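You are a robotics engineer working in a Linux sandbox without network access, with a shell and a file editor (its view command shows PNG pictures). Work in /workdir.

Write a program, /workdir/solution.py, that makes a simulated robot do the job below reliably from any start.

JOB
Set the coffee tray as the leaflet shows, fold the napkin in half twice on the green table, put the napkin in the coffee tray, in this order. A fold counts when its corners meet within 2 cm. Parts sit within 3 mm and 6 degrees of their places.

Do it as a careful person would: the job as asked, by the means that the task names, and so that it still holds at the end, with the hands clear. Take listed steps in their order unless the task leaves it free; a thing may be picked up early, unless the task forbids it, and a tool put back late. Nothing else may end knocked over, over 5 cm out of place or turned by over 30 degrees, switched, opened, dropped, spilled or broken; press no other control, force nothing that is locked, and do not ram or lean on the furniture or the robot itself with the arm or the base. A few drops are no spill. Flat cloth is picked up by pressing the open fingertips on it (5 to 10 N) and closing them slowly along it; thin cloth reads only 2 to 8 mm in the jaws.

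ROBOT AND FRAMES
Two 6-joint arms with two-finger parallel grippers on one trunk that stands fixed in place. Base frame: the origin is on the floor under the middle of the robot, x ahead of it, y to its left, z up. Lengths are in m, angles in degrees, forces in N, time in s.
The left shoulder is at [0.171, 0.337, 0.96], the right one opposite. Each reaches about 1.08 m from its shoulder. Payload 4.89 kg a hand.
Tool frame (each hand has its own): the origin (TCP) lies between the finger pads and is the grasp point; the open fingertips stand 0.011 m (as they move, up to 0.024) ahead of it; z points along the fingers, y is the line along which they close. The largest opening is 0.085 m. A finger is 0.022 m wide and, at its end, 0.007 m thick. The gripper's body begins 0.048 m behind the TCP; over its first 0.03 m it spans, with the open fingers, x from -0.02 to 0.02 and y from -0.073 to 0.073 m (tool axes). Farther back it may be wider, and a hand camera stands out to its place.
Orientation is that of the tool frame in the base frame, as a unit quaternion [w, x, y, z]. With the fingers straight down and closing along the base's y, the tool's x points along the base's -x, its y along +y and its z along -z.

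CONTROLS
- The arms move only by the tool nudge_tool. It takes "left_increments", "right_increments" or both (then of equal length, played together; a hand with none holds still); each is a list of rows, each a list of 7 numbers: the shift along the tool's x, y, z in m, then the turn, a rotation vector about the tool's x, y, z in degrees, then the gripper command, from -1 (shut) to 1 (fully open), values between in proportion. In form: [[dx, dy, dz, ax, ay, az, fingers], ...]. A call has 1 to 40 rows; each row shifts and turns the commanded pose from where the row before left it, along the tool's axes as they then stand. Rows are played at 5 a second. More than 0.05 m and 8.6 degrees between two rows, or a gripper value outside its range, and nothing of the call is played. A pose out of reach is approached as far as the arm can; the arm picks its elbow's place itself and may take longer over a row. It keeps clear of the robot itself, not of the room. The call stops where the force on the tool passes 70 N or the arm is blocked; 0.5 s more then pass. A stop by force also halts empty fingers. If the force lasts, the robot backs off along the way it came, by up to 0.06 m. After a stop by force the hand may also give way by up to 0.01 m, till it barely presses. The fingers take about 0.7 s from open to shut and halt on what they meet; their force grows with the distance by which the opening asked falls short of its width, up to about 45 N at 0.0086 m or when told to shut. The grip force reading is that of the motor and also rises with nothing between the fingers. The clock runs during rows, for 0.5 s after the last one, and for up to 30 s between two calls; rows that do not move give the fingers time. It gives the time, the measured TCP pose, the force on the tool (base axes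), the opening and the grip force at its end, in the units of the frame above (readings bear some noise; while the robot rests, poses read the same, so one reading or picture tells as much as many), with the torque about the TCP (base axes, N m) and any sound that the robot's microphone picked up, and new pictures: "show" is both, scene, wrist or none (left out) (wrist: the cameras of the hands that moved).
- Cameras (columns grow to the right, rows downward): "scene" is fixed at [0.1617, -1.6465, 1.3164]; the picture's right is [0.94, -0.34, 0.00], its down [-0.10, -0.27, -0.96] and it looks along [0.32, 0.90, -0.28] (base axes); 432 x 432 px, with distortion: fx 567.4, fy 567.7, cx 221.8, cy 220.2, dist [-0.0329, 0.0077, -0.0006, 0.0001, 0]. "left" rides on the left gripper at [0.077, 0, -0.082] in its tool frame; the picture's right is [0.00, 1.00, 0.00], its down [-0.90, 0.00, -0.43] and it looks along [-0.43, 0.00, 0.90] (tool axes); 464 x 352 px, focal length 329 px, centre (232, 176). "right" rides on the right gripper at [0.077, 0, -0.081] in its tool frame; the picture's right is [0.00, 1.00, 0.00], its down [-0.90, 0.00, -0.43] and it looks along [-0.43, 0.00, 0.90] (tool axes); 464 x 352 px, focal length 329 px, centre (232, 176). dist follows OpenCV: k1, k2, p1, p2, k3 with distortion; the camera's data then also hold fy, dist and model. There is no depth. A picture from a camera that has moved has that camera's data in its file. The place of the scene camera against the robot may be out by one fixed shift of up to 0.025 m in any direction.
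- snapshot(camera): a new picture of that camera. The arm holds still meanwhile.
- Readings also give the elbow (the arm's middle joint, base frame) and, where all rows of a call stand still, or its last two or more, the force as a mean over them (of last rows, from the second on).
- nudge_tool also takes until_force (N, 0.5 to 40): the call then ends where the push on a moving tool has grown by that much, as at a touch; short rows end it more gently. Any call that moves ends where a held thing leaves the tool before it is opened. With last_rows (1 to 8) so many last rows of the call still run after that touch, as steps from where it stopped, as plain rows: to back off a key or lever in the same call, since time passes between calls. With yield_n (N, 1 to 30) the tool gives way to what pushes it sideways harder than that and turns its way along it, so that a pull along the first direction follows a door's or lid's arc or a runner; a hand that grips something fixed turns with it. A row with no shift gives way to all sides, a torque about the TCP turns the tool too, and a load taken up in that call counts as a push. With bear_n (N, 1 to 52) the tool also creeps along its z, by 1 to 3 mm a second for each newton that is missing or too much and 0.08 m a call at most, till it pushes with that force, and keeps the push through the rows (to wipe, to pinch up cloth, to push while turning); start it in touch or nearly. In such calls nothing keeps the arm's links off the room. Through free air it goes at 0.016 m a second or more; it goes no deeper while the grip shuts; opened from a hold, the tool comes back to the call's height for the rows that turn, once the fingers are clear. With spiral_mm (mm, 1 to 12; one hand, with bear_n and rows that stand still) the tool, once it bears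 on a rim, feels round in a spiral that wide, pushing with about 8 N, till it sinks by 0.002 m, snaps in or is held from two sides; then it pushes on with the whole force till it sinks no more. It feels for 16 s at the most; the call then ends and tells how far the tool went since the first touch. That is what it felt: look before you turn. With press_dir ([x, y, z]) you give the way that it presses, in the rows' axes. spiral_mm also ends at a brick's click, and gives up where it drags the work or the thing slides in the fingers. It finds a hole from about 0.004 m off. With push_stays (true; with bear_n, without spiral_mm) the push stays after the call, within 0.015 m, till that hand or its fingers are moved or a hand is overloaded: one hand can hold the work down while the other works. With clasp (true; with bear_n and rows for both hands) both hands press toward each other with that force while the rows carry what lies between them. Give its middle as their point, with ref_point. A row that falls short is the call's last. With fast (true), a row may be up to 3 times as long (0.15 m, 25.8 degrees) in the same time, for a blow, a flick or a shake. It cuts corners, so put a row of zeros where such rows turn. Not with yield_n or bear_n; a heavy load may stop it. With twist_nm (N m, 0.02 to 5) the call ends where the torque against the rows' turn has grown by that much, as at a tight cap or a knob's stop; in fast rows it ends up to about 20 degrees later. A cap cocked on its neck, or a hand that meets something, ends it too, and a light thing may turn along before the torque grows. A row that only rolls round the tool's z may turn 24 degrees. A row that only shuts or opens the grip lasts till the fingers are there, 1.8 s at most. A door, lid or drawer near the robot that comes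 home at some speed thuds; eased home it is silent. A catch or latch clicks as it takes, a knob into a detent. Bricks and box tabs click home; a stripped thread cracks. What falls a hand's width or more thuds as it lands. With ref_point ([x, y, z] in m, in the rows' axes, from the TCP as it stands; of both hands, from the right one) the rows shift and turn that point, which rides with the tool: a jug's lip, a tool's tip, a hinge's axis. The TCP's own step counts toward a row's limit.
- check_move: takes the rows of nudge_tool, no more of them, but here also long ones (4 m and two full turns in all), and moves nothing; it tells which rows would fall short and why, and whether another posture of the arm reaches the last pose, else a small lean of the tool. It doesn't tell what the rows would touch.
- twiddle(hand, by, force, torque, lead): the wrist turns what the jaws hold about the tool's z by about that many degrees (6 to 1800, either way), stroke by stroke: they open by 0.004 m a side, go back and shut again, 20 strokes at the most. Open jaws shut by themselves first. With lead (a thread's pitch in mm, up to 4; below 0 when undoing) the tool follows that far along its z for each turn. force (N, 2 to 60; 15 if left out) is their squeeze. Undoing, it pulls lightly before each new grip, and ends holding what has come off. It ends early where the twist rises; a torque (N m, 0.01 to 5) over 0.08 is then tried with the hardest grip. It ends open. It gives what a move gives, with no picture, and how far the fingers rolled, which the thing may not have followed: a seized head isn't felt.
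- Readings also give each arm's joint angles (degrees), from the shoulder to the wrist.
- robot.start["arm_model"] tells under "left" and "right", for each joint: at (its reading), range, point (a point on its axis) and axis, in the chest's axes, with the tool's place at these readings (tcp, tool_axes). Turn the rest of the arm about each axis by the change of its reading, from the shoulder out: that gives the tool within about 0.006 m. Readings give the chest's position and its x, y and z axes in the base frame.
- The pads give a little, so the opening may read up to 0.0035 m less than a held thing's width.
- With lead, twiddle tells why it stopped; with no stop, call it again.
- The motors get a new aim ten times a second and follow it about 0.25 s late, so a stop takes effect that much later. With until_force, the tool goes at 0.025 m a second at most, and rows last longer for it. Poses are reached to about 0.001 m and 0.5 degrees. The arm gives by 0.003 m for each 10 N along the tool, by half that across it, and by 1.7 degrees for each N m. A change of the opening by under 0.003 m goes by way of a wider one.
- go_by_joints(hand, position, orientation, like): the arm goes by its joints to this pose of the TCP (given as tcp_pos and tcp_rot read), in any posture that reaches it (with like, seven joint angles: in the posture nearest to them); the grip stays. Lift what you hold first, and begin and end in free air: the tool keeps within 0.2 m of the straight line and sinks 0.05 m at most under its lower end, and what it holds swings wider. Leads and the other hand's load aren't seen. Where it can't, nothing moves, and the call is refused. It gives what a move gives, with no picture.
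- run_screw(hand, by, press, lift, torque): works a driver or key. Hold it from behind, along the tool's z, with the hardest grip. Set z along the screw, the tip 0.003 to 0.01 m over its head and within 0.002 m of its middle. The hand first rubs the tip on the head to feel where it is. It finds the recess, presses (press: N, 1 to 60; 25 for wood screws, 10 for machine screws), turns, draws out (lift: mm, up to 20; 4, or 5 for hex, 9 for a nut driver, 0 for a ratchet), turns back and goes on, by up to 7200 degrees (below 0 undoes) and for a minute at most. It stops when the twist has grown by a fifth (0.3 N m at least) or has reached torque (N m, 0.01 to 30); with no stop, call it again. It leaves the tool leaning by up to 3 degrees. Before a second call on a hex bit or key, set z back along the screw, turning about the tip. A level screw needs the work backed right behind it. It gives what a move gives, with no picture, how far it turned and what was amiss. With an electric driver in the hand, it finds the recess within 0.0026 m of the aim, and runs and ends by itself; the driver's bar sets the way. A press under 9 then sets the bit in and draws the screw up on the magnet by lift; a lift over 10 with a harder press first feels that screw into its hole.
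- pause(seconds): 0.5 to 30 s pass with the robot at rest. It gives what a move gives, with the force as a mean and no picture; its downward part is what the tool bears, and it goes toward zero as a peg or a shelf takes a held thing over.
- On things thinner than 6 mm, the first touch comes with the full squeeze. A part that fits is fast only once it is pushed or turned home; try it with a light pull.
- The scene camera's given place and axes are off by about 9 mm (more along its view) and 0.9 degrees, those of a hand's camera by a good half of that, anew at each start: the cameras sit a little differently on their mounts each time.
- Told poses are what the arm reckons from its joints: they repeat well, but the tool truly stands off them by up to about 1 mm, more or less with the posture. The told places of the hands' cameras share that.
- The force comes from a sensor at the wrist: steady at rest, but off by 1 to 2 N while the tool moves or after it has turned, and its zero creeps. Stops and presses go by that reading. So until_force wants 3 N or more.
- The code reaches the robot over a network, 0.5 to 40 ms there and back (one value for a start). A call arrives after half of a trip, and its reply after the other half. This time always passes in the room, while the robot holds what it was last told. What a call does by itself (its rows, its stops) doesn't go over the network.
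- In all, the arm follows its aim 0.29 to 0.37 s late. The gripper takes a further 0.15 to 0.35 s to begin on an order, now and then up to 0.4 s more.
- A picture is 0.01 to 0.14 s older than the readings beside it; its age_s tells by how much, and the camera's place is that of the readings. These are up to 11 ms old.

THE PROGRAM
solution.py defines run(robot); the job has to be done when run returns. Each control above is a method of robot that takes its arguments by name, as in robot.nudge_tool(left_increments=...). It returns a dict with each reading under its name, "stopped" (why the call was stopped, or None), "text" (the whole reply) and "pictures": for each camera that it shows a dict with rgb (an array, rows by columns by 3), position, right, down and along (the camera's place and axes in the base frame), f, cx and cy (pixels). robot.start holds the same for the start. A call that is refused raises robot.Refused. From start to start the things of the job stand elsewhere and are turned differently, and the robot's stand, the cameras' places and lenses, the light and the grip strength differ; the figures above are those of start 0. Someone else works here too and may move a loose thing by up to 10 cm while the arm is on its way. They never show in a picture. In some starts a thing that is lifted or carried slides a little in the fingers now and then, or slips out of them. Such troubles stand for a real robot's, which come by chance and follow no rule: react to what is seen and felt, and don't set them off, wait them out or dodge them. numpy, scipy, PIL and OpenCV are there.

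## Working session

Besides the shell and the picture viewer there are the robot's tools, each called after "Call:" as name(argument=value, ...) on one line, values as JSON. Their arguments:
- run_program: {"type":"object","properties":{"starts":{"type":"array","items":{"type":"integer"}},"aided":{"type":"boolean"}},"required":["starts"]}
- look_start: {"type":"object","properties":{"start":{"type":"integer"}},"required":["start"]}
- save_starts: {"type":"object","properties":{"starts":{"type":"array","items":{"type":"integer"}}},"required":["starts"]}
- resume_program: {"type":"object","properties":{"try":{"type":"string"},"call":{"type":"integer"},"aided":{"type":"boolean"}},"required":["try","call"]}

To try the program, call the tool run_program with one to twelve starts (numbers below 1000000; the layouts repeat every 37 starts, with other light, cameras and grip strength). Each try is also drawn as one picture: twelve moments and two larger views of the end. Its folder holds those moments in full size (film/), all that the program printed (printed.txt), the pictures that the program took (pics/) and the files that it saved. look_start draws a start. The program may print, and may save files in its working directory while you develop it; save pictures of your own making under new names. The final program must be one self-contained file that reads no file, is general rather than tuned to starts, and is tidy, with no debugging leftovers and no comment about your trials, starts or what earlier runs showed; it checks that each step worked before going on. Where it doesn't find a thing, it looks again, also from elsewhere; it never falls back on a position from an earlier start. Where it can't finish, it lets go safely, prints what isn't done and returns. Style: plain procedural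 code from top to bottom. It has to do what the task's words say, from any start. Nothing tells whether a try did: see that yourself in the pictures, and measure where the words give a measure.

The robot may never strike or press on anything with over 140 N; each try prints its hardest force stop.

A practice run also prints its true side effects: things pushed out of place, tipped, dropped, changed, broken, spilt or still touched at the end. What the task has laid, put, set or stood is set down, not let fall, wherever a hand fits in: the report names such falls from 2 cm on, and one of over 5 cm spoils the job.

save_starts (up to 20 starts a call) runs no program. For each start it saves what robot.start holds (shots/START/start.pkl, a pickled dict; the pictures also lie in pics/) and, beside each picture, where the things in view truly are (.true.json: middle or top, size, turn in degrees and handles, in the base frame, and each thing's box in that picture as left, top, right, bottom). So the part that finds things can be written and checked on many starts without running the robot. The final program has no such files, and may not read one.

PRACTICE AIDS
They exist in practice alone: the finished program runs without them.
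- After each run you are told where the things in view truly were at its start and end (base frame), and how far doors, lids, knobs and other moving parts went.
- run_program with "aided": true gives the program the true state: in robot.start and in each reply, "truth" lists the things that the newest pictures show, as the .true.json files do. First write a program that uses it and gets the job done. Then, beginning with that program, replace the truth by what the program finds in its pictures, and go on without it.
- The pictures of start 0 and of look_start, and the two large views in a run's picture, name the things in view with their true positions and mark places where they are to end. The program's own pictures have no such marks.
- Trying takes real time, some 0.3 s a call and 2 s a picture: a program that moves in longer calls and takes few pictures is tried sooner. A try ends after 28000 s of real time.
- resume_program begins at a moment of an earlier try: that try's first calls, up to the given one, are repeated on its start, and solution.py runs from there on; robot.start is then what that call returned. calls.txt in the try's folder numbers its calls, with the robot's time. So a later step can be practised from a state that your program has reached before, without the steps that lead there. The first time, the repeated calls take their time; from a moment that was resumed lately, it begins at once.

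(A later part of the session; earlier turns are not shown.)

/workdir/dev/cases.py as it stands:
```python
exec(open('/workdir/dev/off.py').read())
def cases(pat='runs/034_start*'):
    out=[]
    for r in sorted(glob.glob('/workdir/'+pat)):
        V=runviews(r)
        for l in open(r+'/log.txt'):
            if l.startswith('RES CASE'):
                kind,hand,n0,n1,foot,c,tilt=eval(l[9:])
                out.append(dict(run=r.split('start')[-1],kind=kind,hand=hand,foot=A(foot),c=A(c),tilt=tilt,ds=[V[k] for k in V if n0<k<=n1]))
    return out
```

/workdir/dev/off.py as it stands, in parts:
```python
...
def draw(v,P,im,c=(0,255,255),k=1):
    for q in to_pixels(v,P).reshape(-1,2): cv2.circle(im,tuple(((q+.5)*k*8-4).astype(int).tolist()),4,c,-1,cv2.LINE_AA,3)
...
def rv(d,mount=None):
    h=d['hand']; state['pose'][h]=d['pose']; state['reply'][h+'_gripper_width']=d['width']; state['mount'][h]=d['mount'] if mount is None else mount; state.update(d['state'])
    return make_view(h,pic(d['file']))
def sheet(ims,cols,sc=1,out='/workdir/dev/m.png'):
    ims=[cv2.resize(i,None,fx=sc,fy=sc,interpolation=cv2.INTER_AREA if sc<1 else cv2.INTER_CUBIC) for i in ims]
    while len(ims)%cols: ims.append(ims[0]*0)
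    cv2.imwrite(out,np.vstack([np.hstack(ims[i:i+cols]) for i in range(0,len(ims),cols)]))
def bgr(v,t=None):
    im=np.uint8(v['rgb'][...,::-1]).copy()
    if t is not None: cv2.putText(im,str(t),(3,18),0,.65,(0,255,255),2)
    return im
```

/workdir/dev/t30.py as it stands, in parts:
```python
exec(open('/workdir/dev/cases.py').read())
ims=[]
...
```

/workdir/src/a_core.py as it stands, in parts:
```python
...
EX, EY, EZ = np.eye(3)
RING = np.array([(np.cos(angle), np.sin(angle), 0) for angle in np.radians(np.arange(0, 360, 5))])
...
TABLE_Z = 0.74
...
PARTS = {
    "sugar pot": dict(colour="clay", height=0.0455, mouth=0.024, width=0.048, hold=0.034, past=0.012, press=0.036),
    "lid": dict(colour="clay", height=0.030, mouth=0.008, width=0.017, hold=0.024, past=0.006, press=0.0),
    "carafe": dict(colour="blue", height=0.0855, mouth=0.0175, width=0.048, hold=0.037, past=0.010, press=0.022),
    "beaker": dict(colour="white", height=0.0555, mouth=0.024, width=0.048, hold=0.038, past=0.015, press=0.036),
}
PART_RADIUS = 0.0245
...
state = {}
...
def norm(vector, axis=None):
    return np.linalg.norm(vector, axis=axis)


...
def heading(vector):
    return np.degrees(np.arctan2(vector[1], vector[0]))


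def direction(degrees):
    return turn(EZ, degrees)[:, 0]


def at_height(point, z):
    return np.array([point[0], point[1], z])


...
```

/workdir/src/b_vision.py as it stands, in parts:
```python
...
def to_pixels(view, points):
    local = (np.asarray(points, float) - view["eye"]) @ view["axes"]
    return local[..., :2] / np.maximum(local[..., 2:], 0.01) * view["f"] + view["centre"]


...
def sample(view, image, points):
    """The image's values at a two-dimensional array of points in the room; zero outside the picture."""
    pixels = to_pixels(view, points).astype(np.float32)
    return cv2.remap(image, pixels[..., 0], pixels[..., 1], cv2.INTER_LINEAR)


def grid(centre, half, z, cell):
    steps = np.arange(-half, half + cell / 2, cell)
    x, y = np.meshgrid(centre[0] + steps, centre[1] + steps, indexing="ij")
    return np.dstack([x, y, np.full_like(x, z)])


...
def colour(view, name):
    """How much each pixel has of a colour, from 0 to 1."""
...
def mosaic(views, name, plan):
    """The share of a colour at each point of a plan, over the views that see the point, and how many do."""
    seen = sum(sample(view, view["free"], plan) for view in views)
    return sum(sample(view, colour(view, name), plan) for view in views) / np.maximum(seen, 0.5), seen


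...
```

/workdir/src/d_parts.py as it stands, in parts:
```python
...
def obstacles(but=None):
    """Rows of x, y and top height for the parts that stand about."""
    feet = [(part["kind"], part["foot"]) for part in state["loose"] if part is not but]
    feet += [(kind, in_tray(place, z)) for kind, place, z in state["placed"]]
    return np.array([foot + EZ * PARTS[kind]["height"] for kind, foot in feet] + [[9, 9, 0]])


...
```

View /workdir/dev/m.png

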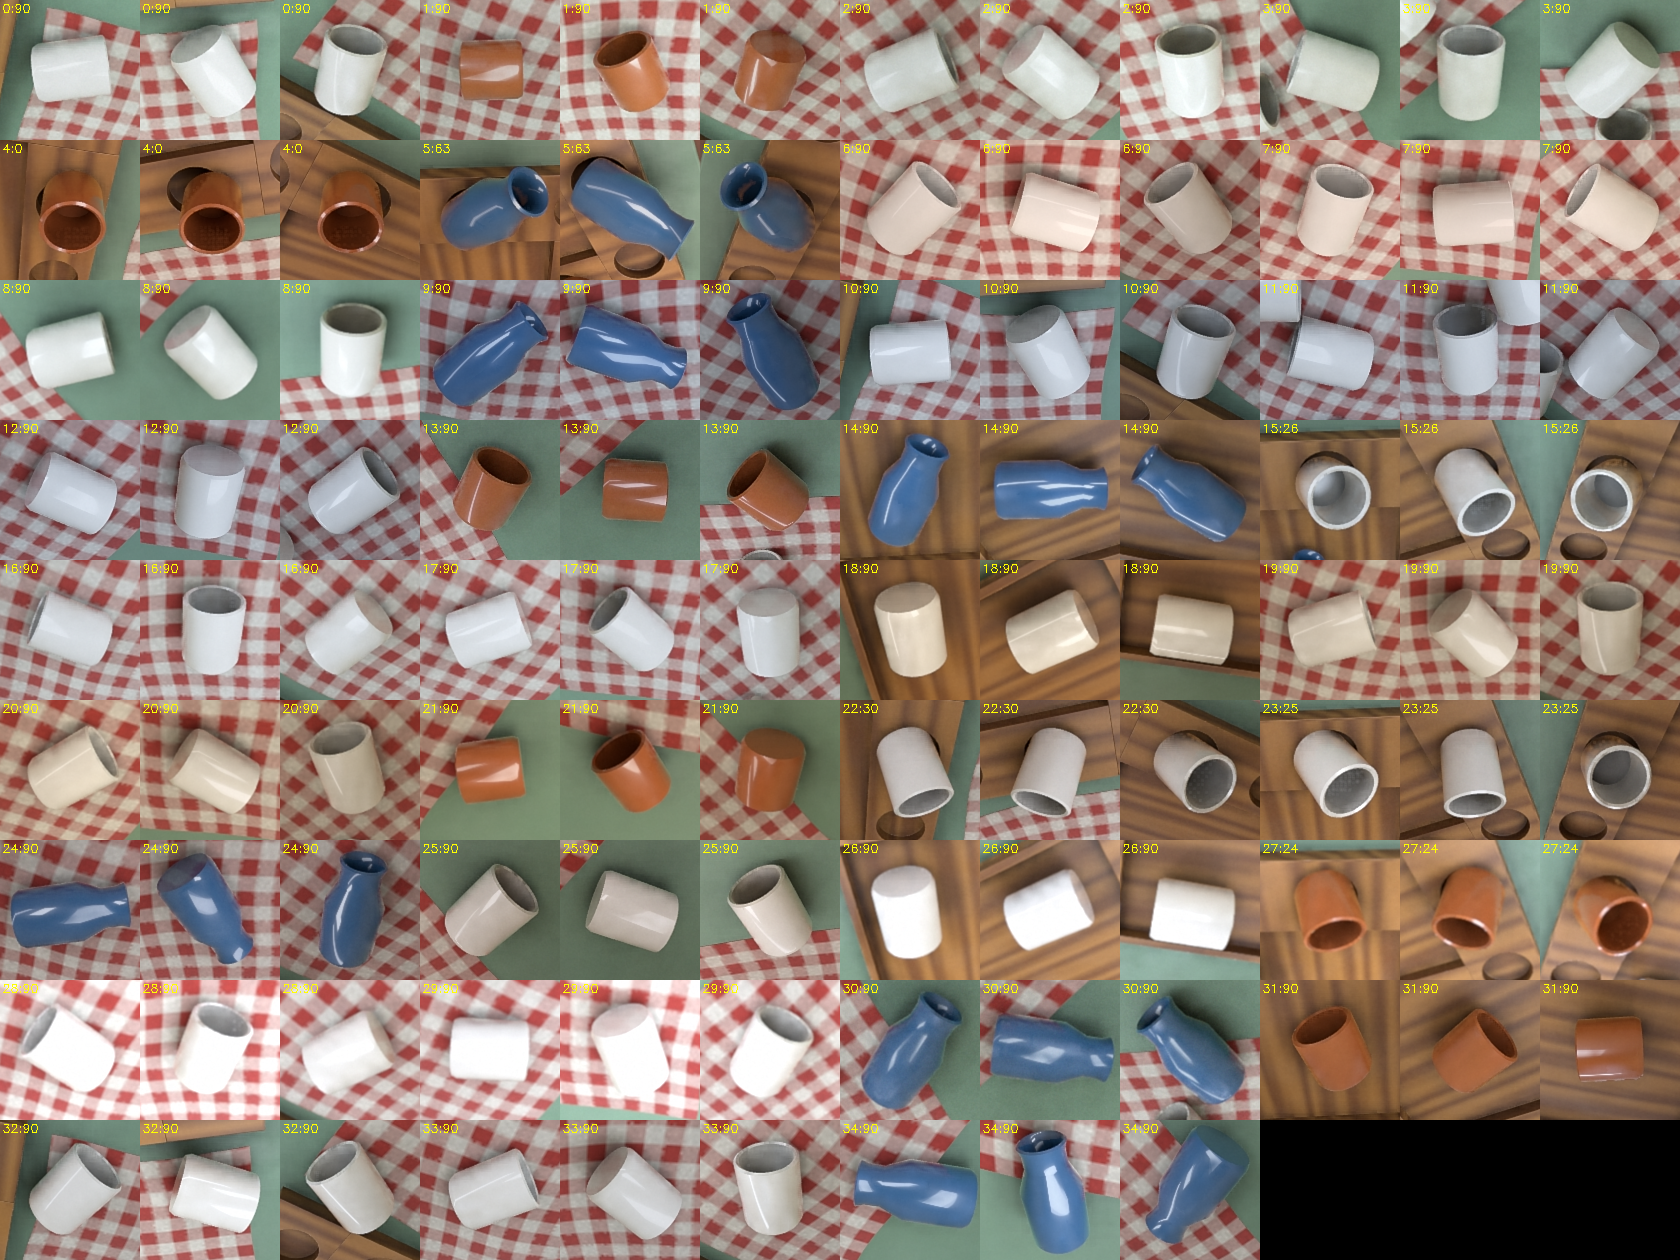

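```bash
cd /workdir && cat > dev/fall.py <<'EOF'
OUTLINE={"sugar pot":[(0.0,0.024),(0.0455,0.024)],"beaker":[(0.0,0.024),(0.0555,0.024)],"carafe":[(0.0,0.024),(0.045,0.024),(0.072,0.0155),(0.0855,0.0175)]}
for k,o in OUTLINE.items(): PARTS[k]['outline']=o
def unit(v): return v/np.maximum(norm(v,-1)[...,None],1e-9)

def outline_fit(view, kind, middles, axes, reach):
    """For each of some poses, how well a part's outline there bounds its colour, and its mouth is the dark end."""
    heights, radii = np.transpose(PARTS[kind]["outline"])
    middles, axes = middles[:, None], axes[:, None]
    toward = unit(view["eye"] - middles)
    across = unit(np.cross(axes, toward))
    facing = (axes * toward).sum(2, keepdims=True)
    levels = np.linspace(0.08, 0.92, 7)[:, None] * heights[-1]
    points = [middles + axes * (levels - heights[-1] / 2) + side * across * np.interp(levels, heights, radii) for side in (1, -1)]
    normals = [side * across + 0 * levels for side in (1, -1)]
    cos, sin = RING[2:36:4, :1], RING[2:36:4, 1:2]
    for end, radius in ((1, radii[-1]), (-1, radii[0])):
        far = end * np.sign(facing) * np.cross(axes, across)
        points.append(middles + end * axes * heights[-1] / 2 + radius * (cos * across + sin * far))
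        normals.append(unit(cos * across * abs(facing) + sin * end * np.sign(facing) * np.cross(toward, across)))
    points, normals = np.concatenate(points, 1), np.concatenate(normals, 1)
    share = view.setdefault('c'+kind, None)
    if share is None: share = view['c'+kind] = colour(view, PARTS[kind]["colour"])
    inner, outer = (sample(view, view["tint"], points + side * reach * normals) for side in (-1, 1))
    inside = sample(view, share, points - reach * normals)
    core = sample(view, share, (points + middles) / 2)
    edge = inside * (0.5 * np.tanh(norm(inner - outer, 2) / 0.3) + 0.5 * (1 - sample(view, share, points + reach * normals)))
    end = middles + np.sign(facing) * axes * heights[-1] / 2 + across * np.array([[-0.4], [0], [0.4]]) * radii[-1]
    dark = np.median(inner[..., 2], 1) - sample(view, view["tint"][..., 2], end).mean(1)
    view['dark']=dark,facing[:,0,0]
    return edge.mean(1) * core.mean(1) + 0.15 * facing[:, 0, 0] * np.clip(dark - 0.27, -0.25, 0.25) * (kind != "carafe")

def fit_fallen(views, kind, near):
    """The middle and axis of a part that lies or leans about a place, and how clear it is."""
    random = np.random.default_rng(0)
    middles, axes = at_height(near, 0.774)[None], EZ[None]
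    for count, shift, swing, reach in [(6000, 0.007, 3, 0.004)] + [(1500, 0.004 * 0.75 ** k, 0.25 * 0.75 ** k, max(0.004*.85**k,.0015)) for k in range(8)]:
        kept = random.integers(len(middles), size=count)
        middles = np.concatenate([middles, middles[kept] + random.normal(0, shift, (count, 3))])
        axes = np.concatenate([axes, -axes, unit(axes[kept] + random.normal(0, swing, (count, 3)))[len(axes):]])
        axes[:, 2] = np.where(axes[:, 2] < -0.3, -axes[:, 2], axes[:, 2])
        clear = np.mean([outline_fit(view, kind, middles, axes, reach) for view in views], 0)
        best = np.argsort(-clear)[:60]
        middles, axes = middles[best], axes[best]
    return middles[0], axes[0], clear.max()

def fallen_spots(views, kind):
    """Places where a patch of a part's colour shows that no known part accounts for, the likeliest first."""
    plan = grid([state["edge"] + 0.3, 0.0], 0.9, 0.77, 0.004)
    share = mosaic(views, PARTS[kind]["colour"], plan)[0]
    patch = cv2.blur(share, (8, 8)) - 0.7 * cv2.blur(share, (30, 30))
    patch[(abs(plan[..., 0] - state["edge"] - 0.25) > 0.25) | (norm(plan[..., None, :2] - obstacles()[:, :2], 3).min(2) < 0.04)] = 0
    peaks = (patch > 0.35) & (patch == cv2.dilate(patch, np.ones((21, 21), np.uint8)))
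    return plan[peaks][np.argsort(-patch[peaks])], np.sort(patch[peaks])[::-1]
EOF
cat > dev/t31.py <<'EOF'
exec(open('/workdir/dev/cases.py').read()); exec(open('/workdir/dev/fall.py').read())
import time
ims=[]
for i,c in enumerate(cases()):
    k=c['kind']; vs=[rv(d) for d in c['ds']]
    state['loose']=[p for p in state['loose'] if norm((p['foot']-c['c'])[:2])>.012]
    sp,sc=fallen_spots(vs[:1],k); t=time.time()
    near=min(sp,key=lambda p:norm(p-c['c'])) if len(sp) else c['c']
    m,a,cl=fit_fallen(vs[1:],k,near if norm(near-c['c'])<.04 else c['c']); t=time.time()-t
    for v in vs[1:]: outline_fit(v,k,m[None],a[None],.0015)
    print(i,k,c['tilt'],'spots',[(round(norm((p-c['c'])[:2])*1000),round(float(s),2)) for p,s in zip(sp,sc)],'err',((m-c['c'])*1000).round(),'tilt',round(np.degrees(np.arccos(a[2]))),'cl %.2f'%cl,[(round(float(v['dark'][1][0]),1),round(float(v['dark'][0][0]),2)) for v in vs[1:]])
    H=PARTS[k]['height']; e1=unit(np.cross(a,[.3,.1,1.])); e2=np.cross(a,e1); ring=RING[::2,:1]*e1+RING[::2,1:2]*e2
    for v in vs[1:]:
        im=bgr(v); draw(v,m+a*H/2+ring*PARTS[k]['mouth'],im,(0,255,255)); draw(v,m-a*H/2+ring[::2]*.024,im,(255,0,255))
        p=to_pixels(v,c['c']).astype(int); im=cv2.copyMakeBorder(im,80,80,80,80,0)[p[1]+10:p[1]+150,p[0]+10:p[0]+150].copy()
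        cv2.putText(im,'%d'%i,(2,12),0,.4,(0,255,255),1); ims.append(im)
print(t); sheet(ims,12,1)
EOF
python dev/t31.py
```

```text
0 beaker 90 spots [(14, 0.73), (195, 0.47), (162, 0.47), (197, 0.46), (188, 0.46), (110, 0.42), (104, 0.39)] err [-3.  1.  2.] tilt 86 cl 0.58 [(0.1, -0.1), (-0.4, 0.21), (0.6, 0.49)]
1 sugar pot 90 spots [(9, 0.77)] err [-1. -2.  1.] tilt 82 cl 0.49 [(0.1, 0.04), (0.6, 1.19), (-0.4, 0.26)]
2 beaker 90 spots [(20, 0.61), (155, 0.56), (224, 0.48), (181, 0.43), (93, 0.4), (113, 0.39), (185, 0.39), (126, 0.38), (182, 0.36), (100, 0.35)] err [ 1.  1. -0.] tilt 88 cl 0.50 [(0.3, 0.65), (-0.4, 0.04), (0.6, 0.92)]
3 beaker 90 spots [(17, 0.73), (194, 0.51), (202, 0.5), (174, 0.48), (87, 0.43), (166, 0.42), (142, 0.38), (112, 0.37)] err [ 1. -1.  1.] tilt 88 cl 0.64 [(0.2, 0.1), (0.6, 0.46), (-0.4, 0.34)]
4 sugar pot 0 spots [(15, 0.87)] err [-0.  2. -1.] tilt 6 cl 0.46 [(0.8, 0.88), (0.9, 1.3), (0.8, 1.04)]
5 carafe 63 spots [(27, 0.81)] err [-1.  2. -2.] tilt 59 cl 0.54 [(0.8, 0.96), (0.2, -0.11), (0.9, 0.83)]
6 beaker 90 spots [(215, 0.79), (200, 0.75), (204, 0.75), (17, 0.6), (187, 0.44), (158, 0.43), (152, 0.43), (130, 0.4), (134, 0.39), (139, 0.38), (107, 0.36)] err [-3.  1.  1.] tilt 91 cl 0.58 [(0.4, 0.19), (-0.2, 0.07), (0.5, 0.26)]
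7 beaker 90 spots [(15, 0.61), (206, 0.47), (239, 0.46), (100, 0.44), (173, 0.42), (84, 0.42), (173, 0.42), (179, 0.39), (207, 0.38), (113, 0.38), (149, 0.38)] err [-2.  1.  1.] tilt 86 cl 0.58 [(0.6, 0.47), (0.1, -0.1), (0.4, 0.23)]
8 beaker 90 spots [(18, 0.83), (218, 0.56), (170, 0.5), (262, 0.47), (103, 0.43), (165, 0.4), (201, 0.39), (128, 0.39)] err [1. 1. 1.] tilt 88 cl 0.65 [(0.2, 0.31), (-0.4, 0.04), (0.6, 0.9)]
9 carafe 90 spots [(23, 0.73)] err [ 4.  0. -2.] tilt 87 cl 0.54 [(0.4, 0.32), (-0.2, 0.45), (0.6, 0.44)]
10 beaker 90 spots [(6, 0.7), (163, 0.46), (175, 0.45), (200, 0.44), (132, 0.39)] err [2. 1. 0.] tilt 84 cl 0.59 [(0.1, -0.22), (-0.4, 0.29), (0.6, 0.45)]
11 beaker 90 spots [(15, 0.59), (197, 0.4), (167, 0.39), (201, 0.39), (191, 0.39), (185, 0.38), (209, 0.37), (171, 0.35), (98, 0.35)] err [ 3. -1. -1.] tilt 86 cl 0.57 [(0.3, 0.57), (0.7, 0.73), (-0.4, -0.04)]
12 beaker 90 spots [(12, 0.63), (225, 0.47), (190, 0.44), (193, 0.41), (175, 0.35)] err [2. 1. 0.] tilt 89 cl 0.58 [(-0.3, 0.12), (-0.6, -0.02), (0.4, 0.54)]
13 sugar pot 90 spots [(2, 0.82)] err [-1. -0. -1.] tilt 92 cl 0.42 [(0.5, 1.2), (0.0, -0.17), (0.3, 0.98)]
14 carafe 90 spots [(25, 0.82)] err [-2. -1.  1.] tilt 83 cl 0.54 [(0.6, 0.63), (0.1, -0.2), (0.4, -0.09)]
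15 beaker 26 spots [(10, 0.87), (4, 0.87), (8, 0.87), (5, 0.87), (6, 0.87), (8, 0.87), (7, 0.87), (10, 0.87), (212, 0.5), (259, 0.47)] err [-2.  0.  2.] tilt 24 cl 0.73 [(0.9, 0.72), (0.7, 0.41), (0.9, 0.68)]
16 beaker 90 spots [(9, 0.61), (134, 0.45), (165, 0.44), (131, 0.44), (201, 0.43), (150, 0.41), (137, 0.4), (109, 0.36)] err [-2. -3.  2.] tilt 89 cl 0.49 [(0.2, 0.39), (0.6, 0.53), (-0.4, 0.07)]
17 beaker 90 spots [(11, 0.6), (191, 0.47), (211, 0.44), (171, 0.44), (102, 0.42), (164, 0.4), (85, 0.38), (181, 0.38), (104, 0.37)] err [-0. -1. -0.] tilt 89 cl 0.52 [(-0.2, 0.02), (0.5, 0.77), (-0.6, 0.04)]
18 beaker 90 spots [(18, 0.83), (21, 0.83), (242, 0.45), (246, 0.45)] err [-1.  1.  1.] tilt 90 cl 0.94 [(0.6, 0.22), (0.3, 0.02), (0.1, -0.2)]
19 beaker 90 spots [(178, 0.8), (195, 0.74), (5, 0.61), (219, 0.43), (160, 0.41), (121, 0.41), (145, 0.39), (137, 0.36), (124, 0.36), (165, 0.36), (147, 0.36)] err [-2.  2.  0.] tilt 88 cl 0.54 [(0.2, 0.08), (-0.4, 0.27), (0.6, 0.35)]
20 beaker 90 spots [(11, 0.61), (227, 0.46), (193, 0.46), (174, 0.43), (96, 0.4), (108, 0.39), (123, 0.39), (193, 0.38), (175, 0.37), (97, 0.36)] err [-3.  1. -0.] tilt 88 cl 0.54 [(0.4, 0.25), (-0.3, 0.13), (0.6, 0.35)]
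21 sugar pot 90 spots [(9, 0.76)] err [-1. -4.  1.] tilt 79 cl 0.35 [(0.1, 0.02), (0.7, 1.62), (-0.4, 0.07)]
22 beaker 30 spots [(5, 0.83), (8, 0.83), (4, 0.83), (169, 0.52), (225, 0.49), (218, 0.45), (121, 0.44)] err [1. 2. 2.] tilt 30 cl 0.85 [(0.5, 0.35), (0.4, 0.5), (0.8, 0.69)]
23 beaker 25 spots [(28, 0.84), (203, 0.48), (224, 0.47)] err [1. 3. 1.] tilt 23 cl 0.80 [(0.7, 0.55), (0.5, 0.39), (1.0, 0.85)]
24 carafe 90 spots [(23, 0.8)] err [ 1. -1. -1.] tilt 50 cl 0.44 [(0.6, -0.02), (1.0, -0.31), (0.1, -0.16)]
25 beaker 90 spots [(11, 0.84), (237, 0.49), (236, 0.44), (131, 0.41), (135, 0.41), (175, 0.4), (158, 0.35)] err [1. 0. 1.] tilt 91 cl 0.66 [(0.4, 0.54), (-0.3, -0.05), (0.5, 0.64)]
26 beaker 90 spots [(18, 0.82), (26, 0.82), (232, 0.39), (236, 0.39), (240, 0.39), (244, 0.39)] err [-0. -3.  1.] tilt 88 cl 0.92 [(0.6, 0.13), (0.3, 0.03), (0.2, -0.09)]
27 sugar pot 24 spots [(19, 0.85)] err [ 1. -2. -2.] tilt 21 cl 0.48 [(0.6, 0.85), (0.6, 0.81), (0.8, 1.0)]
28 beaker 90 spots [(212, 0.75), (14, 0.6), (165, 0.46), (210, 0.44), (176, 0.43), (118, 0.42), (155, 0.42), (143, 0.41), (184, 0.41), (109, 0.39)] err [-0. -3.  0.] tilt 86 cl 0.50 [(0.4, 0.38), (0.6, 0.52), (-0.3, 0.07)]
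29 beaker 90 spots [(9, 0.6), (183, 0.47), (193, 0.46), (220, 0.45), (183, 0.41), (191, 0.39), (99, 0.38), (139, 0.37), (160, 0.37)] err [-2. -0.  4.] tilt 82 cl 0.52 [(0.1, -0.13), (-0.4, 0.09), (0.7, 0.55)]
30 carafe 90 spots [(27, 0.82)] err [ 1.  0. -1.] tilt 86 cl 0.49 [(0.6, 0.73), (-0.1, -0.08), (0.5, 0.56)]
31 sugar pot 90 spots [(7, 0.82)] err [-2.  2. -0.] tilt 87 cl 0.53 [(0.6, 0.73), (0.5, 0.66), (0.0, -0.27)]
32 beaker 90 spots [(7, 0.74), (208, 0.5), (206, 0.49), (190, 0.47), (167, 0.44)] err [-2.  2.  0.] tilt 89 cl 0.63 [(0.5, 0.26), (-0.2, 0.22), (0.5, 0.31)]
33 beaker 90 spots [(227, 0.88), (15, 0.62), (200, 0.42), (145, 0.39), (142, 0.39), (123, 0.39), (140, 0.38), (157, 0.38), (177, 0.37), (111, 0.36)] err [-2.  3.  1.] tilt 87 cl 0.55 [(0.3, 0.2), (-0.4, 0.26), (0.6, 0.4)]
34 carafe 90 spots [(8, 0.82)] err [-0.  1.  1.] tilt 83 cl 0.47 [(0.2, -0.06), (0.7, 0.92), (-0.4, 0.14)]
0.632805585861206
```

View /workdir/dev/m.png

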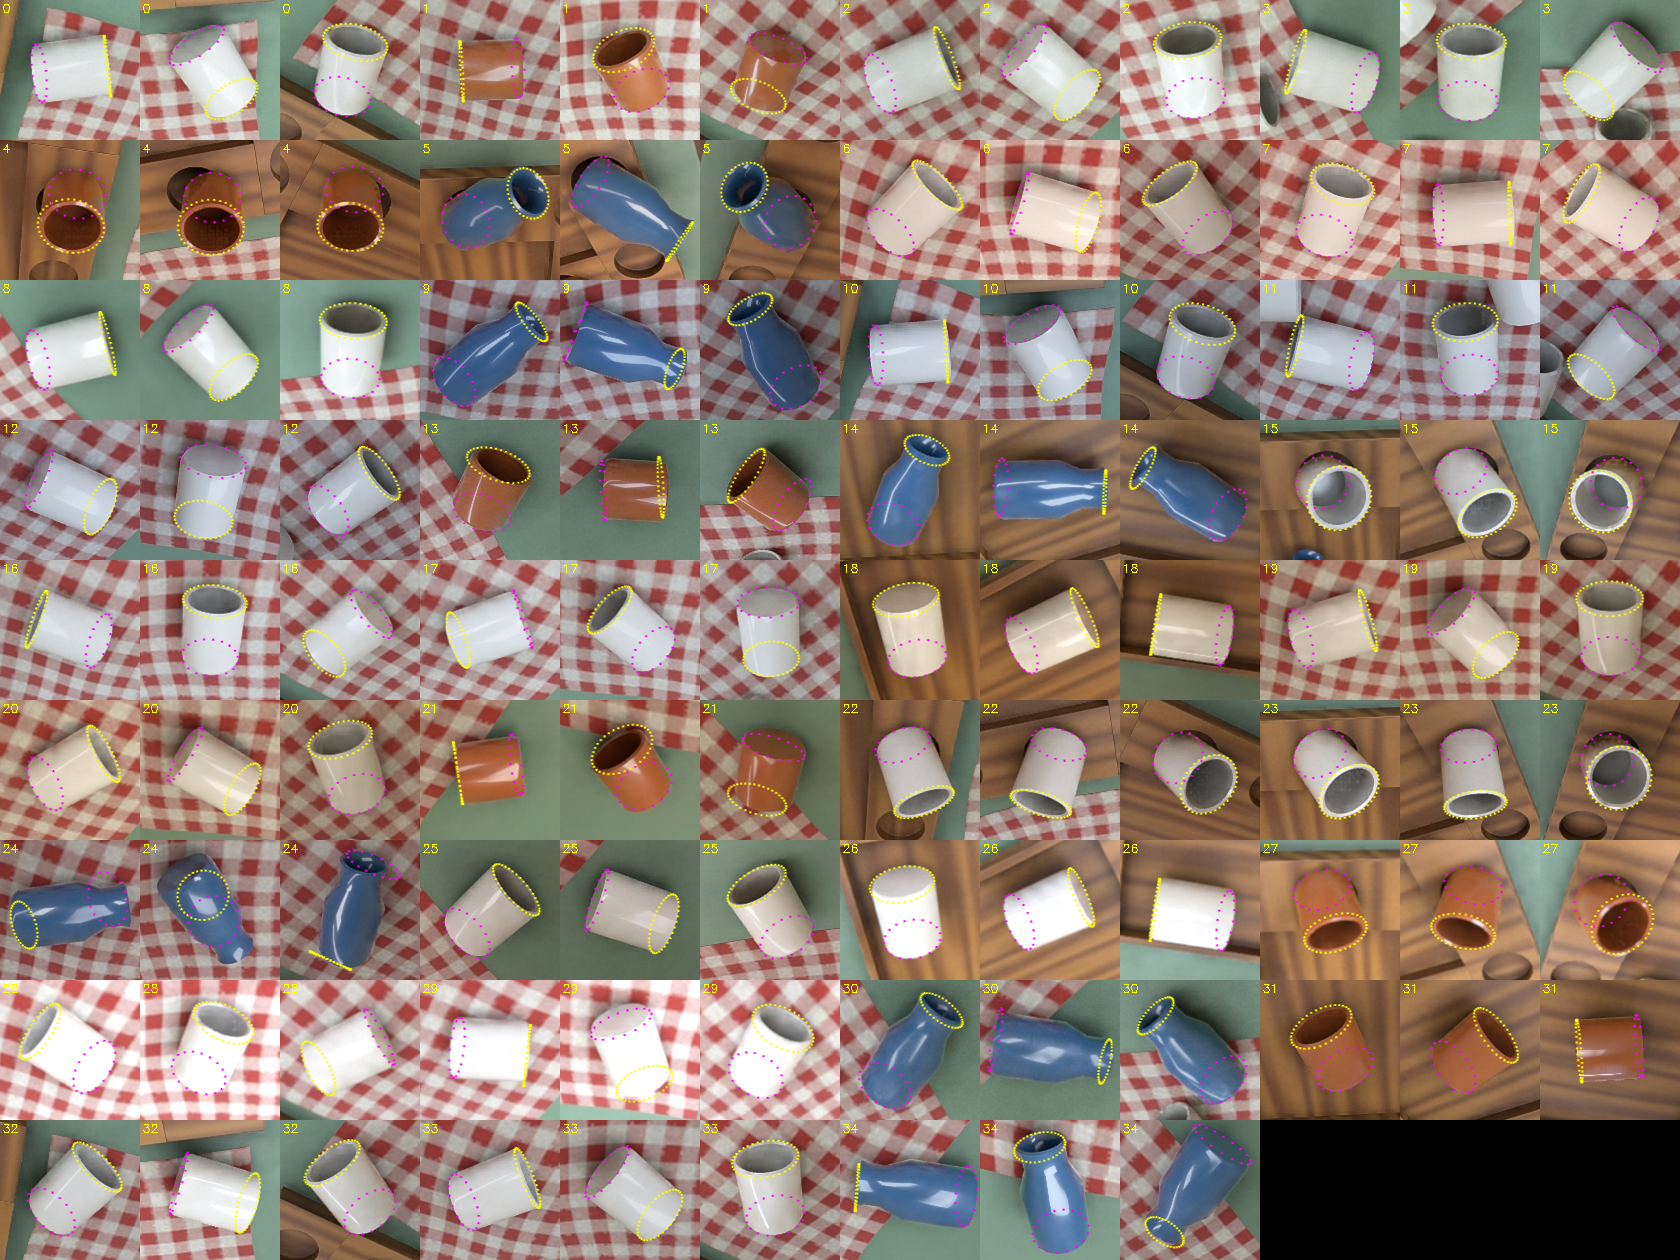

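```bash
cd /workdir && cat > dev/fall.py <<'EOF'
OUTLINE={"sugar pot":[(0.0,0.024),(0.0455,0.024)],"beaker":[(0.0,0.024),(0.0555,0.024)],"carafe":[(0.0,0.024),(0.045,0.024),(0.072,0.0155),(0.0855,0.0175)]}
for k,o in OUTLINE.items(): PARTS[k]['outline']=o
def unit(v): return v/np.maximum(norm(v,-1)[...,None],1e-9)

def outline_fit(view, kind, middles, axes, reach):
    """For each of some poses, how well the outline of a part that lies so bounds the part's colour."""
    heights, radii = np.transpose(PARTS[kind]["outline"])
    middles, axes = middles[:, None], axes[:, None]
    toward = unit(view["eye"] - middles)
    across = unit(np.cross(axes, toward))
    facing = (axes * toward).sum(2, keepdims=True)
    levels = np.linspace(0.08, 0.92, 7)[:, None] * heights[-1]
    points = [middles + axes * (levels - heights[-1] / 2) + side * across * np.interp(levels, heights, radii) for side in (1, -1)]
    normals = [side * across + 0 * levels for side in (1, -1)]
    cos, sin = RING[2:36:4, :1], RING[2:36:4, 1:2]
    for end, radius in ((1, radii[-1]), (-1, radii[0])):
        far = end * np.sign(facing) * np.cross(axes, across)
        points.append(middles + end * axes * heights[-1] / 2 + radius * (cos * across + sin * far))
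        normals.append(unit(cos * across * abs(facing) + sin * end * np.cross(toward, across)))
    points, normals = np.concatenate(points, 1), np.concatenate(normals, 1)
    image = np.dstack([view["tint"], colour(view, PARTS[kind]["colour"])])
    inner, outer, core = (sample(view, image, some) for some in (points - reach * normals, points + reach * normals, (points + middles) / 2))
    edge = inner[..., 3] * (np.tanh(norm((inner - outer)[..., :3], 2) / 0.3) + 1 - outer[..., 3]) / 2
    return edge.mean(1) * core[..., 3].mean(1)

def fit_fallen(views, kind, near):
    """The middle and axis of a part that lies or leans about a place, and how clear it is."""
    random = np.random.default_rng(0)
    middles, axes = at_height(near, 0.772)[None], EZ[None]
    for count, shift, swing in [(20000, [0.012, 0.012, 0.007], 9)] + [(3000, 0.005 * 0.75 ** k, 0.3 * 0.75 ** k) for k in range(9)]:
        kept = random.integers(len(middles), size=count)
        middles = np.concatenate([middles, middles[kept] + random.normal(0, shift, (count, 3))])
        axes = np.concatenate([axes, unit(axes[kept] + random.normal(0, swing, (count, 3)))])
        axes *= np.where(axes[:, 2:] < -0.3, -1, 1)
        clear = np.mean([outline_fit(view, kind, middles, axes, np.clip(swing / 30, 0.0012, 0.004)) for view in views], 0)
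        best = np.argsort(-clear)[:100]
        middles, axes = middles[best], axes[best]
    return middles[0], axes[0], clear.max()

def fallen_spots(views, kind):
    """Places where a patch of a part's colour shows that no known part accounts for, the likeliest first."""
    plan = grid([state["edge"] + 0.3, 0.0], 0.9, 0.77, 0.004)
    share = mosaic(views, PARTS[kind]["colour"], plan)[0]
    patch = cv2.blur(share, (8, 8)) - 0.7 * cv2.blur(share, (30, 30))
    patch[(abs(plan[..., 0] - state["edge"] - 0.25) > 0.25) | (norm(plan[..., None, :2] - obstacles()[:, :2], 3).min(2) < 0.04)] = 0
    peaks = (patch > 0.35) & (patch == cv2.dilate(patch, np.ones((21, 21), np.uint8)))
    return plan[peaks][np.argsort(-patch[peaks])], np.sort(patch[peaks])[::-1]

def feats(view,kind,m,a):
    t=unit(view['eye']-m); f=a@t; ac=unit(np.cross(a,t)); up=np.cross(ac,a); e=m+np.sign(f)*a*PARTS[kind]['height']/2
    ring=RING[:,:1]*ac+RING[:,1:2]*up
    L=sample(view,view['tint'][...,2],e+np.arange(0.004,0.0255,.001)[:,None,None]*ring)
    side=abs(RING[:,0])>.6
    f1=np.median(L[16:].max(0)[side]-L[8:15].min(0)[side])
    f2=np.percentile(L[:15],95)-np.percentile(L[:15],5)
    wall=np.median(sample(view,view['tint'][...,2],(m+.024*ring[6:30])[None]))
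    f3=wall-np.percentile(L[:13],25)
    return round(float(f),1),round(float(f1),2),round(float(f2),2),round(float(f3),2)
EOF
sed -i 's/    for v in vs\[1:\]: outline_fit.*//; s/\[(round(float(v\[.dark.\]\[1\]\[0\]),1).*for v in vs\[1:\]\])/[f for f in [feats(v,k,m,a) for v in vs[1:]] if abs(f[0])>.3])/; s/.spots.,\[(round(norm((p-c\[.c.\])\[:2\])\*1000),round(float(s),2)) for p,s in zip(sp,sc)\],//' dev/t31.py; python dev/t31.py
```

```text
0 beaker 90 err [-2.  0.  1.] tilt 87 cl 0.61 [(-0.4, 0.08, 0.3, 0.49), (0.6, 0.4, 0.58, 0.82)]
1 sugar pot 90 err [-2.  1. -0.] tilt 85 cl 0.49 [(-0.4, 1.18, 0.44, 1.23), (0.6, 0.36, 0.38, 0.34)]
2 beaker 90 err [-5. -5. 10.] tilt 45 cl 0.44 [(0.9, -0.06, 0.09, 0.03), (0.5, -0.03, 0.14, -0.02), (0.9, 0.01, 0.61, 0.1)]
3 beaker 90 err [ 1. -0.  0.] tilt 92 cl 0.61 [(-0.6, 0.41, 0.51, 0.77), (0.4, 0.12, 0.21, 0.65)]
4 sugar pot 0 err [ 0.  2. -0.] tilt 4 cl 0.39 [(0.8, 1.07, 0.57, 0.79), (0.8, 1.57, 1.15, 1.24), (0.8, 1.32, 0.51, 0.98)]
5 carafe 63 err [-2.  2. -1.] tilt 59 cl 0.48 [(0.8, 0.51, 1.64, 0.98), (0.9, 0.75, 1.68, 0.91)]
6 beaker 90 err [-2.  1.  1.] tilt 90 cl 0.59 [(0.4, 0.26, 0.38, 0.44), (0.5, 0.32, 0.46, 0.48)]
7 beaker 90 err [-2.  1.  1.] tilt 93 cl 0.55 [(-0.6, 0.41, 0.45, 0.63), (-0.4, 0.31, 0.41, 0.46)]
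8 beaker 90 err [1. 0. 0.] tilt 88 cl 0.72 [(-0.4, 0.07, 0.14, 0.43), (0.6, 0.71, 0.44, 1.26)]
9 carafe 90 err [ 2.  1. -0.] tilt 86 cl 0.58 [(0.5, 0.29, 0.96, 0.34), (0.6, 0.73, 1.31, 0.6)]
10 beaker 90 err [ 2.  1. -0.] tilt 91 cl 0.59 [(0.5, 0.07, 0.35, 0.64), (-0.6, 0.38, 0.69, 0.75)]
11 beaker 90 err [ 3. -1. -0.] tilt 91 cl 0.59 [(-0.6, 0.47, 0.45, 1.17), (0.4, 0.06, 0.1, 0.36)]
12 beaker 90 err [2. 1. 0.] tilt 90 cl 0.63 [(-0.6, 0.09, 0.28, 0.46), (0.4, 0.47, 0.63, 0.98)]
13 sugar pot 90 err [-1.  0. -1.] tilt 93 cl 0.43 [(0.5, 1.12, 0.75, 1.26), (0.4, 0.76, 0.91, 1.17)]
14 carafe 90 err [-1. -1. -1.] tilt 85 cl 0.47 [(0.6, 0.27, 1.17, 0.61), (0.4, 0.09, 0.94, 0.23)]
15 beaker 26 err [-2.  0.  2.] tilt 24 cl 0.65 [(0.9, 0.59, 0.57, 0.3), (0.7, 0.66, 0.47, 0.58), (0.9, 0.69, 0.4, 0.01)]
16 beaker 90 err [-2. -2.  1.] tilt 93 cl 0.49 [(-0.6, 0.55, 0.36, 0.82), (0.4, 0.07, 0.11, 0.39)]
17 beaker 90 err [-0. -1.  0.] tilt 90 cl 0.56 [(-0.4, 0.45, 0.36, 0.99), (0.6, 0.09, 0.17, 0.33)]
18 beaker 90 err [-1.  1.  1.] tilt 90 cl 0.92 [(0.6, 0.03, 0.2, 0.46)]
19 beaker 90 err [-2.  2.  0.] tilt 89 cl 0.57 [(-0.5, 0.18, 0.2, 0.61), (0.6, 0.28, 0.59, 0.61)]
20 beaker 90 err [-3.  1.  0.] tilt 90 cl 0.56 [(-0.6, 0.41, 0.5, 0.55)]
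21 sugar pot 90 err [-2. -1. -2.] tilt 90 cl 0.38 [(0.5, 1.34, 0.88, 1.73), (-0.6, 0.21, 0.08, 0.23)]
22 beaker 30 err [1. 2. 1.] tilt 29 cl 0.79 [(0.5, 0.48, 0.43, 0.61), (0.4, 0.5, 0.69, 0.74), (0.8, 0.82, 0.58, 0.85)]
23 beaker 25 err [0. 3. 1.] tilt 23 cl 0.73 [(0.7, 0.73, 0.5, 0.7), (0.5, 0.59, 0.74, 0.68), (1.0, 0.8, 0.58, -0.13)]
24 carafe 90 err [ 0.  2. -1.] tilt 86 cl 0.48 [(-0.5, 0.48, 0.37, 0.43), (0.6, 0.84, 1.44, 0.74)]
25 beaker 90 err [0. 0. 1.] tilt 90 cl 0.74 [(-0.4, 0.41, 0.65, 0.93), (-0.6, 0.57, 0.87, 1.12)]
26 beaker 90 err [-0. -3.  2.] tilt 88 cl 0.88 [(0.6, 0.01, 0.24, 0.32)]
27 sugar pot 24 err [ 2. -2. -2.] tilt 21 cl 0.40 [(0.6, 1.04, 0.63, 0.87), (0.6, 0.93, 0.73, 0.85), (0.8, 1.31, 0.5, 0.91)]
28 beaker 90 err [-1. -3.  1.] tilt 88 cl 0.51 [(0.4, 0.33, 0.35, 0.52), (0.6, 0.43, 0.37, 0.64)]
29 beaker 90 err [-0. -1.  0.] tilt 92 cl 0.52 [(-0.6, 0.06, 0.21, 0.26), (0.5, 0.26, 0.58, 0.68)]
30 carafe 90 err [ 0.  1. -1.] tilt 87 cl 0.50 [(0.5, 0.59, 1.06, 0.67), (0.5, 0.5, 1.43, 0.56)]
31 sugar pot 90 err [-2.  2. -0.] tilt 90 cl 0.46 [(-0.5, 0.64, 0.54, 0.95), (-0.4, 0.8, 0.5, 0.94)]
32 beaker 90 err [-2.  2.  0.] tilt 89 cl 0.69 [(0.5, 0.33, 0.52, 0.62), (0.5, 0.3, 0.45, 0.54)]
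33 beaker 90 err [-3.  3.  1.] tilt 89 cl 0.58 [(-0.4, 0.17, 0.26, 0.6), (0.6, 0.38, 0.52, 0.6)]
34 carafe 90 err [-0.  2. -1.] tilt 85 cl 0.46 [(0.6, 0.85, 1.46, 0.9), (-0.4, 0.17, 0.08, 0.21)]
1.3181028366088867
```

```bash
cd /workdir && python - <<'EOF'
s=open('dev/fall.py').read()
a=s.index('def fit_fallen'); b=s.index('def fallen_spots')
s=s[:a]+'''def hollowness(view, kind, middle, axis):
    """How much a view speaks for the axis pointing to a part's mouth, which is darker inside than its rim."""
    toward = unit(view["eye"] - middle)
    across = unit(np.cross(axis, toward))
    ring = (RING[:, :1] * across + RING[:, 1:2] * np.cross(across, axis))[abs(RING[:, 0]) > 0.6]
    end = middle + np.sign(axis @ toward) * axis * PARTS[kind]["height"] / 2
    light = sample(view, view["tint"][..., 2], end + np.arange(0.012, 0.0255, 0.001)[:, None, None] * ring)
    darker = np.median(light[8:].max(0) - light[:7].min(0))
    return (axis @ toward) ** 3 * (darker - {"beaker": 0.2, "sugar pot": 0.5}[kind])

def fit_fallen(views, kind, near, seed=0):
    """The middle and axis of a part that lies or leans about a place, and how clear it is."""
    random = np.random.default_rng(seed)
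    axes = unit(random.normal(size=(20000, 3)) * [1, 1, 0])
    axes[::2] = unit(axes[::2] + EZ * random.uniform(0, 3, (10000, 1)))
    middles = near + random.normal(0, 0.012, axes.shape)
    middles[:, 2] = TABLE_Z + 0.003 + PART_RADIUS * norm(axes[:, :2], 1) + PARTS[kind]["height"] / 2 * axes[:, 2]
    for spread in 0.78 ** np.arange(10):
        clear = np.mean([outline_fit(view, kind, middles, axes, max(0.003 * spread, 0.0012)) for view in views], 0)
        best = np.argsort(-clear)[:150]
        middle, axis, kept = middles[best[0]], axes[best[0]], np.tile(best, 20)
        middles = middles[kept] + random.normal(0, 0.004 * spread, (len(kept), 3))
        axes = unit(axes[kept] + random.normal(0, 0.2 * spread, (len(kept), 3)))
    if kind != "carafe" and axis[2] < 0.5 and sum(hollowness(view, kind, middle, axis) for view in views) < 0:
        axis = -axis
    return middle, axis, clear.max()

'''+s[b:]
open('dev/fall.py','w').write(s)
EOF
cat > dev/t32.py <<'EOF'
exec(open('/workdir/dev/cases.py').read()); exec(open('/workdir/dev/fall.py').read())
from multiprocessing import Pool
C=cases()
def job(i):
    cv2.setNumThreads(1)
    c=C[i]; k=c['kind']; vs=[rv(d) for d in c['ds']]; out=[]
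    for s in range(4):
        m,a,cl=fit_fallen(vs[1:],k,c['c']+direction(90*s+30)*.022,s)
        out.append((round(norm(m-c['c'])*1000),round(np.degrees(np.arccos(a[2]))),round(heading(a)),round(float(cl),2),k!='carafe' and round(float(sum(hollowness(v,k,m,a) for v in vs[1:])),3)))
    f=fit_fallen(vs[1:],k,c['c']+[0,-.085,0])[2]
    return i,k,c['tilt'],out,round(float(f),2)
with Pool(4) as p:
    for r in p.map(job,range(len(C))): print(*r)
EOF
nproc; time python dev/t32.py
```

```text
2
0 beaker 90 [(3, 86, 116, 0.61, 0.057), (3, 87, 116, 0.61, 0.053), (3, 87, 115, 0.61, 0.048), (3, 87, 115, 0.61, 0.05)] 0.32
1 sugar pot 90 [(2, 96, -64, 0.49, 0.09), (2, 96, -64, 0.49, 0.087), (2, 96, -65, 0.49, 0.092), (2, 95, -64, 0.49, 0.1)] 0.22
2 beaker 90 [(2, 88, 85, 0.5, 0.107), (1, 89, 85, 0.5, 0.103), (1, 89, 85, 0.5, 0.105), (1, 89, 85, 0.5, 0.102)] 0.16
3 beaker 90 [(1, 87, -134, 0.61, 0.051), (1, 88, -134, 0.61, 0.046), (1, 88, -134, 0.61, 0.046), (1, 88, -134, 0.61, 0.052)] 0.46
4 sugar pot 0 [(1, 4, -140, 0.39, 1.352), (2, 7, -125, 0.39, 1.434), (1, 5, -143, 0.39, 1.422), (1, 4, -156, 0.39, 1.372)] 0.25
5 carafe 63 [(3, 58, 138, 0.48, False), (3, 59, 138, 0.48, False), (3, 58, 138, 0.48, False), (3, 59, 138, 0.48, False)] 0.23
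6 beaker 90 [(3, 90, 161, 0.59, 0.021), (3, 89, 162, 0.59, 0.023), (3, 90, 161, 0.59, 0.017), (3, 89, 161, 0.59, 0.023)] 0.29
7 beaker 90 [(2, 87, -165, 0.55, 0.064), (2, 87, -165, 0.55, 0.057), (3, 86, -165, 0.55, 0.063), (2, 87, -165, 0.55, 0.054)] 0.21
8 beaker 90 [(1, 88, 81, 0.72, 0.117), (1, 88, 81, 0.72, 0.119), (1, 88, 81, 0.72, 0.117), (1, 88, 81, 0.72, 0.123)] 0.17
9 carafe 90 [(3, 86, 146, 0.58, False), (2, 85, 146, 0.58, False), (3, 85, 146, 0.57, False), (2, 86, 145, 0.57, False)] 0.26
10 beaker 90 [(2, 87, 113, 0.59, 0.055), (2, 92, 112, 0.59, 0.031), (2, 93, 111, 0.59, 0.029), (2, 91, 111, 0.59, 0.033)] 0.28
11 beaker 90 [(3, 89, -84, 0.59, 0.079), (3, 88, -85, 0.59, 0.08), (3, 89, -85, 0.59, 0.083), (3, 89, -84, 0.59, 0.077)] 0.69
12 beaker 90 [(2, 89, 94, 0.63, 0.045), (2, 89, 95, 0.63, 0.05), (2, 89, 95, 0.63, 0.044), (2, 89, 94, 0.63, 0.044)] 0.41
13 sugar pot 90 [(2, 94, 133, 0.43, 0.074), (2, 93, 133, 0.43, 0.077), (2, 93, 132, 0.43, 0.075), (2, 93, 132, 0.43, 0.083)] 0.21
14 carafe 90 [(2, 86, 157, 0.47, False), (2, 86, 156, 0.48, False), (2, 86, 156, 0.47, False), (2, 86, 156, 0.47, False)] 0.19
15 beaker 26 [(3, 26, 142, 0.65, 0.867), (3, 26, 142, 0.65, 0.877), (3, 26, 142, 0.65, 0.872), (3, 25, 142, 0.65, 0.88)] 0.32
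16 beaker 90 [(3, 88, -95, 0.49, 0.079), (3, 87, -95, 0.49, 0.08), (3, 87, -95, 0.49, 0.079), (3, 88, -94, 0.49, 0.08)] 0.29
17 beaker 90 [(2, 89, -38, 0.56, 0.044), (1, 90, -37, 0.56, 0.043), (1, 90, -38, 0.56, 0.044), (1, 90, -38, 0.56, 0.043)] 0.36
18 beaker 90 [(2, 90, 0, 0.91, 0.034), (1, 91, -1, 0.91, 0.036), (2, 91, 0, 0.92, 0.036), (2, 90, 0, 0.92, 0.034)] 0.21
19 beaker 90 [(3, 88, 128, 0.57, 0.021), (3, 88, 127, 0.57, 0.019), (3, 88, 128, 0.57, 0.022), (3, 89, 128, 0.57, 0.017)] 0.28
20 beaker 90 [(3, 90, 150, 0.56, 0.048), (3, 89, 151, 0.56, 0.048), (3, 90, 151, 0.55, 0.048), (3, 90, 151, 0.56, 0.044)] 0.17
21 sugar pot 90 [(3, 89, -46, 0.38, 0.163), (3, 90, -47, 0.38, 0.159), (3, 89, -46, 0.38, 0.166), (3, 90, -46, 0.38, 0.158)] 0.22
22 beaker 30 [(3, 28, 48, 0.79, 0.404), (3, 29, 47, 0.79, 0.393), (3, 29, 46, 0.79, 0.389), (3, 30, 46, 0.79, 0.376)] 0.21
23 beaker 25 [(3, 22, 85, 0.73, 0.796), (3, 23, 87, 0.73, 0.797), (3, 22, 83, 0.73, 0.768), (3, 22, 83, 0.73, 0.769)] 0.22
24 carafe 90 [(3, 87, 122, 0.48, False), (3, 86, 122, 0.48, False), (3, 86, 122, 0.48, False), (3, 87, 122, 0.48, False)] 0.22
25 beaker 90 [(1, 90, 109, 0.74, 0.086), (1, 90, 109, 0.74, 0.081), (1, 90, 109, 0.74, 0.076), (1, 89, 110, 0.74, 0.089)] 0.18
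26 beaker 90 [(3, 93, -1, 0.88, 0.05), (3, 93, -1, 0.88, 0.051), (3, 92, -1, 0.88, 0.05), (3, 93, -1, 0.88, 0.05)] 0.33
27 sugar pot 24 [(3, 20, 42, 0.4, 0.684), (4, 16, 42, 0.4, 0.734), (3, 20, 42, 0.4, 0.686), (3, 20, 43, 0.4, 0.692)] 0.29
28 beaker 90 [(3, 88, -111, 0.51, 0.059), (3, 88, -111, 0.51, 0.056), (3, 87, -111, 0.51, 0.073), (3, 89, -111, 0.51, 0.056)] 0.28
29 beaker 90 [(1, 91, 114, 0.52, 0.036), (2, 92, 113, 0.52, 0.035), (2, 91, 114, 0.52, 0.038), (1, 92, 114, 0.52, 0.034)] 0.17
30 carafe 90 [(1, 86, 120, 0.5, False), (1, 86, 120, 0.5, False), (1, 86, 119, 0.5, False), (1, 87, 119, 0.5, False)] 0.21
31 sugar pot 90 [(3, 90, -160, 0.46, 0.041), (3, 90, -160, 0.46, 0.036), (3, 91, -160, 0.46, 0.037), (3, 91, -159, 0.46, 0.036)] 0.22
32 beaker 90 [(3, 90, 153, 0.69, 0.024), (3, 90, 153, 0.69, 0.024), (3, 89, 153, 0.69, 0.029), (3, 90, 153, 0.69, 0.024)] 0.24
33 beaker 90 [(4, 89, 135, 0.58, 0.039), (3, 89, 136, 0.58, 0.039), (3, 89, 135, 0.58, 0.04), (4, 90, 135, 0.58, 0.037)] 0.23
34 carafe 90 [(3, 84, -66, 0.46, False), (3, 85, -66, 0.46, False), (3, 85, -66, 0.46, False), (3, 84, -67, 0.46, False)] 0.22
real	2m32.406s
user	4m27.079s
sys	0m29.444s
```

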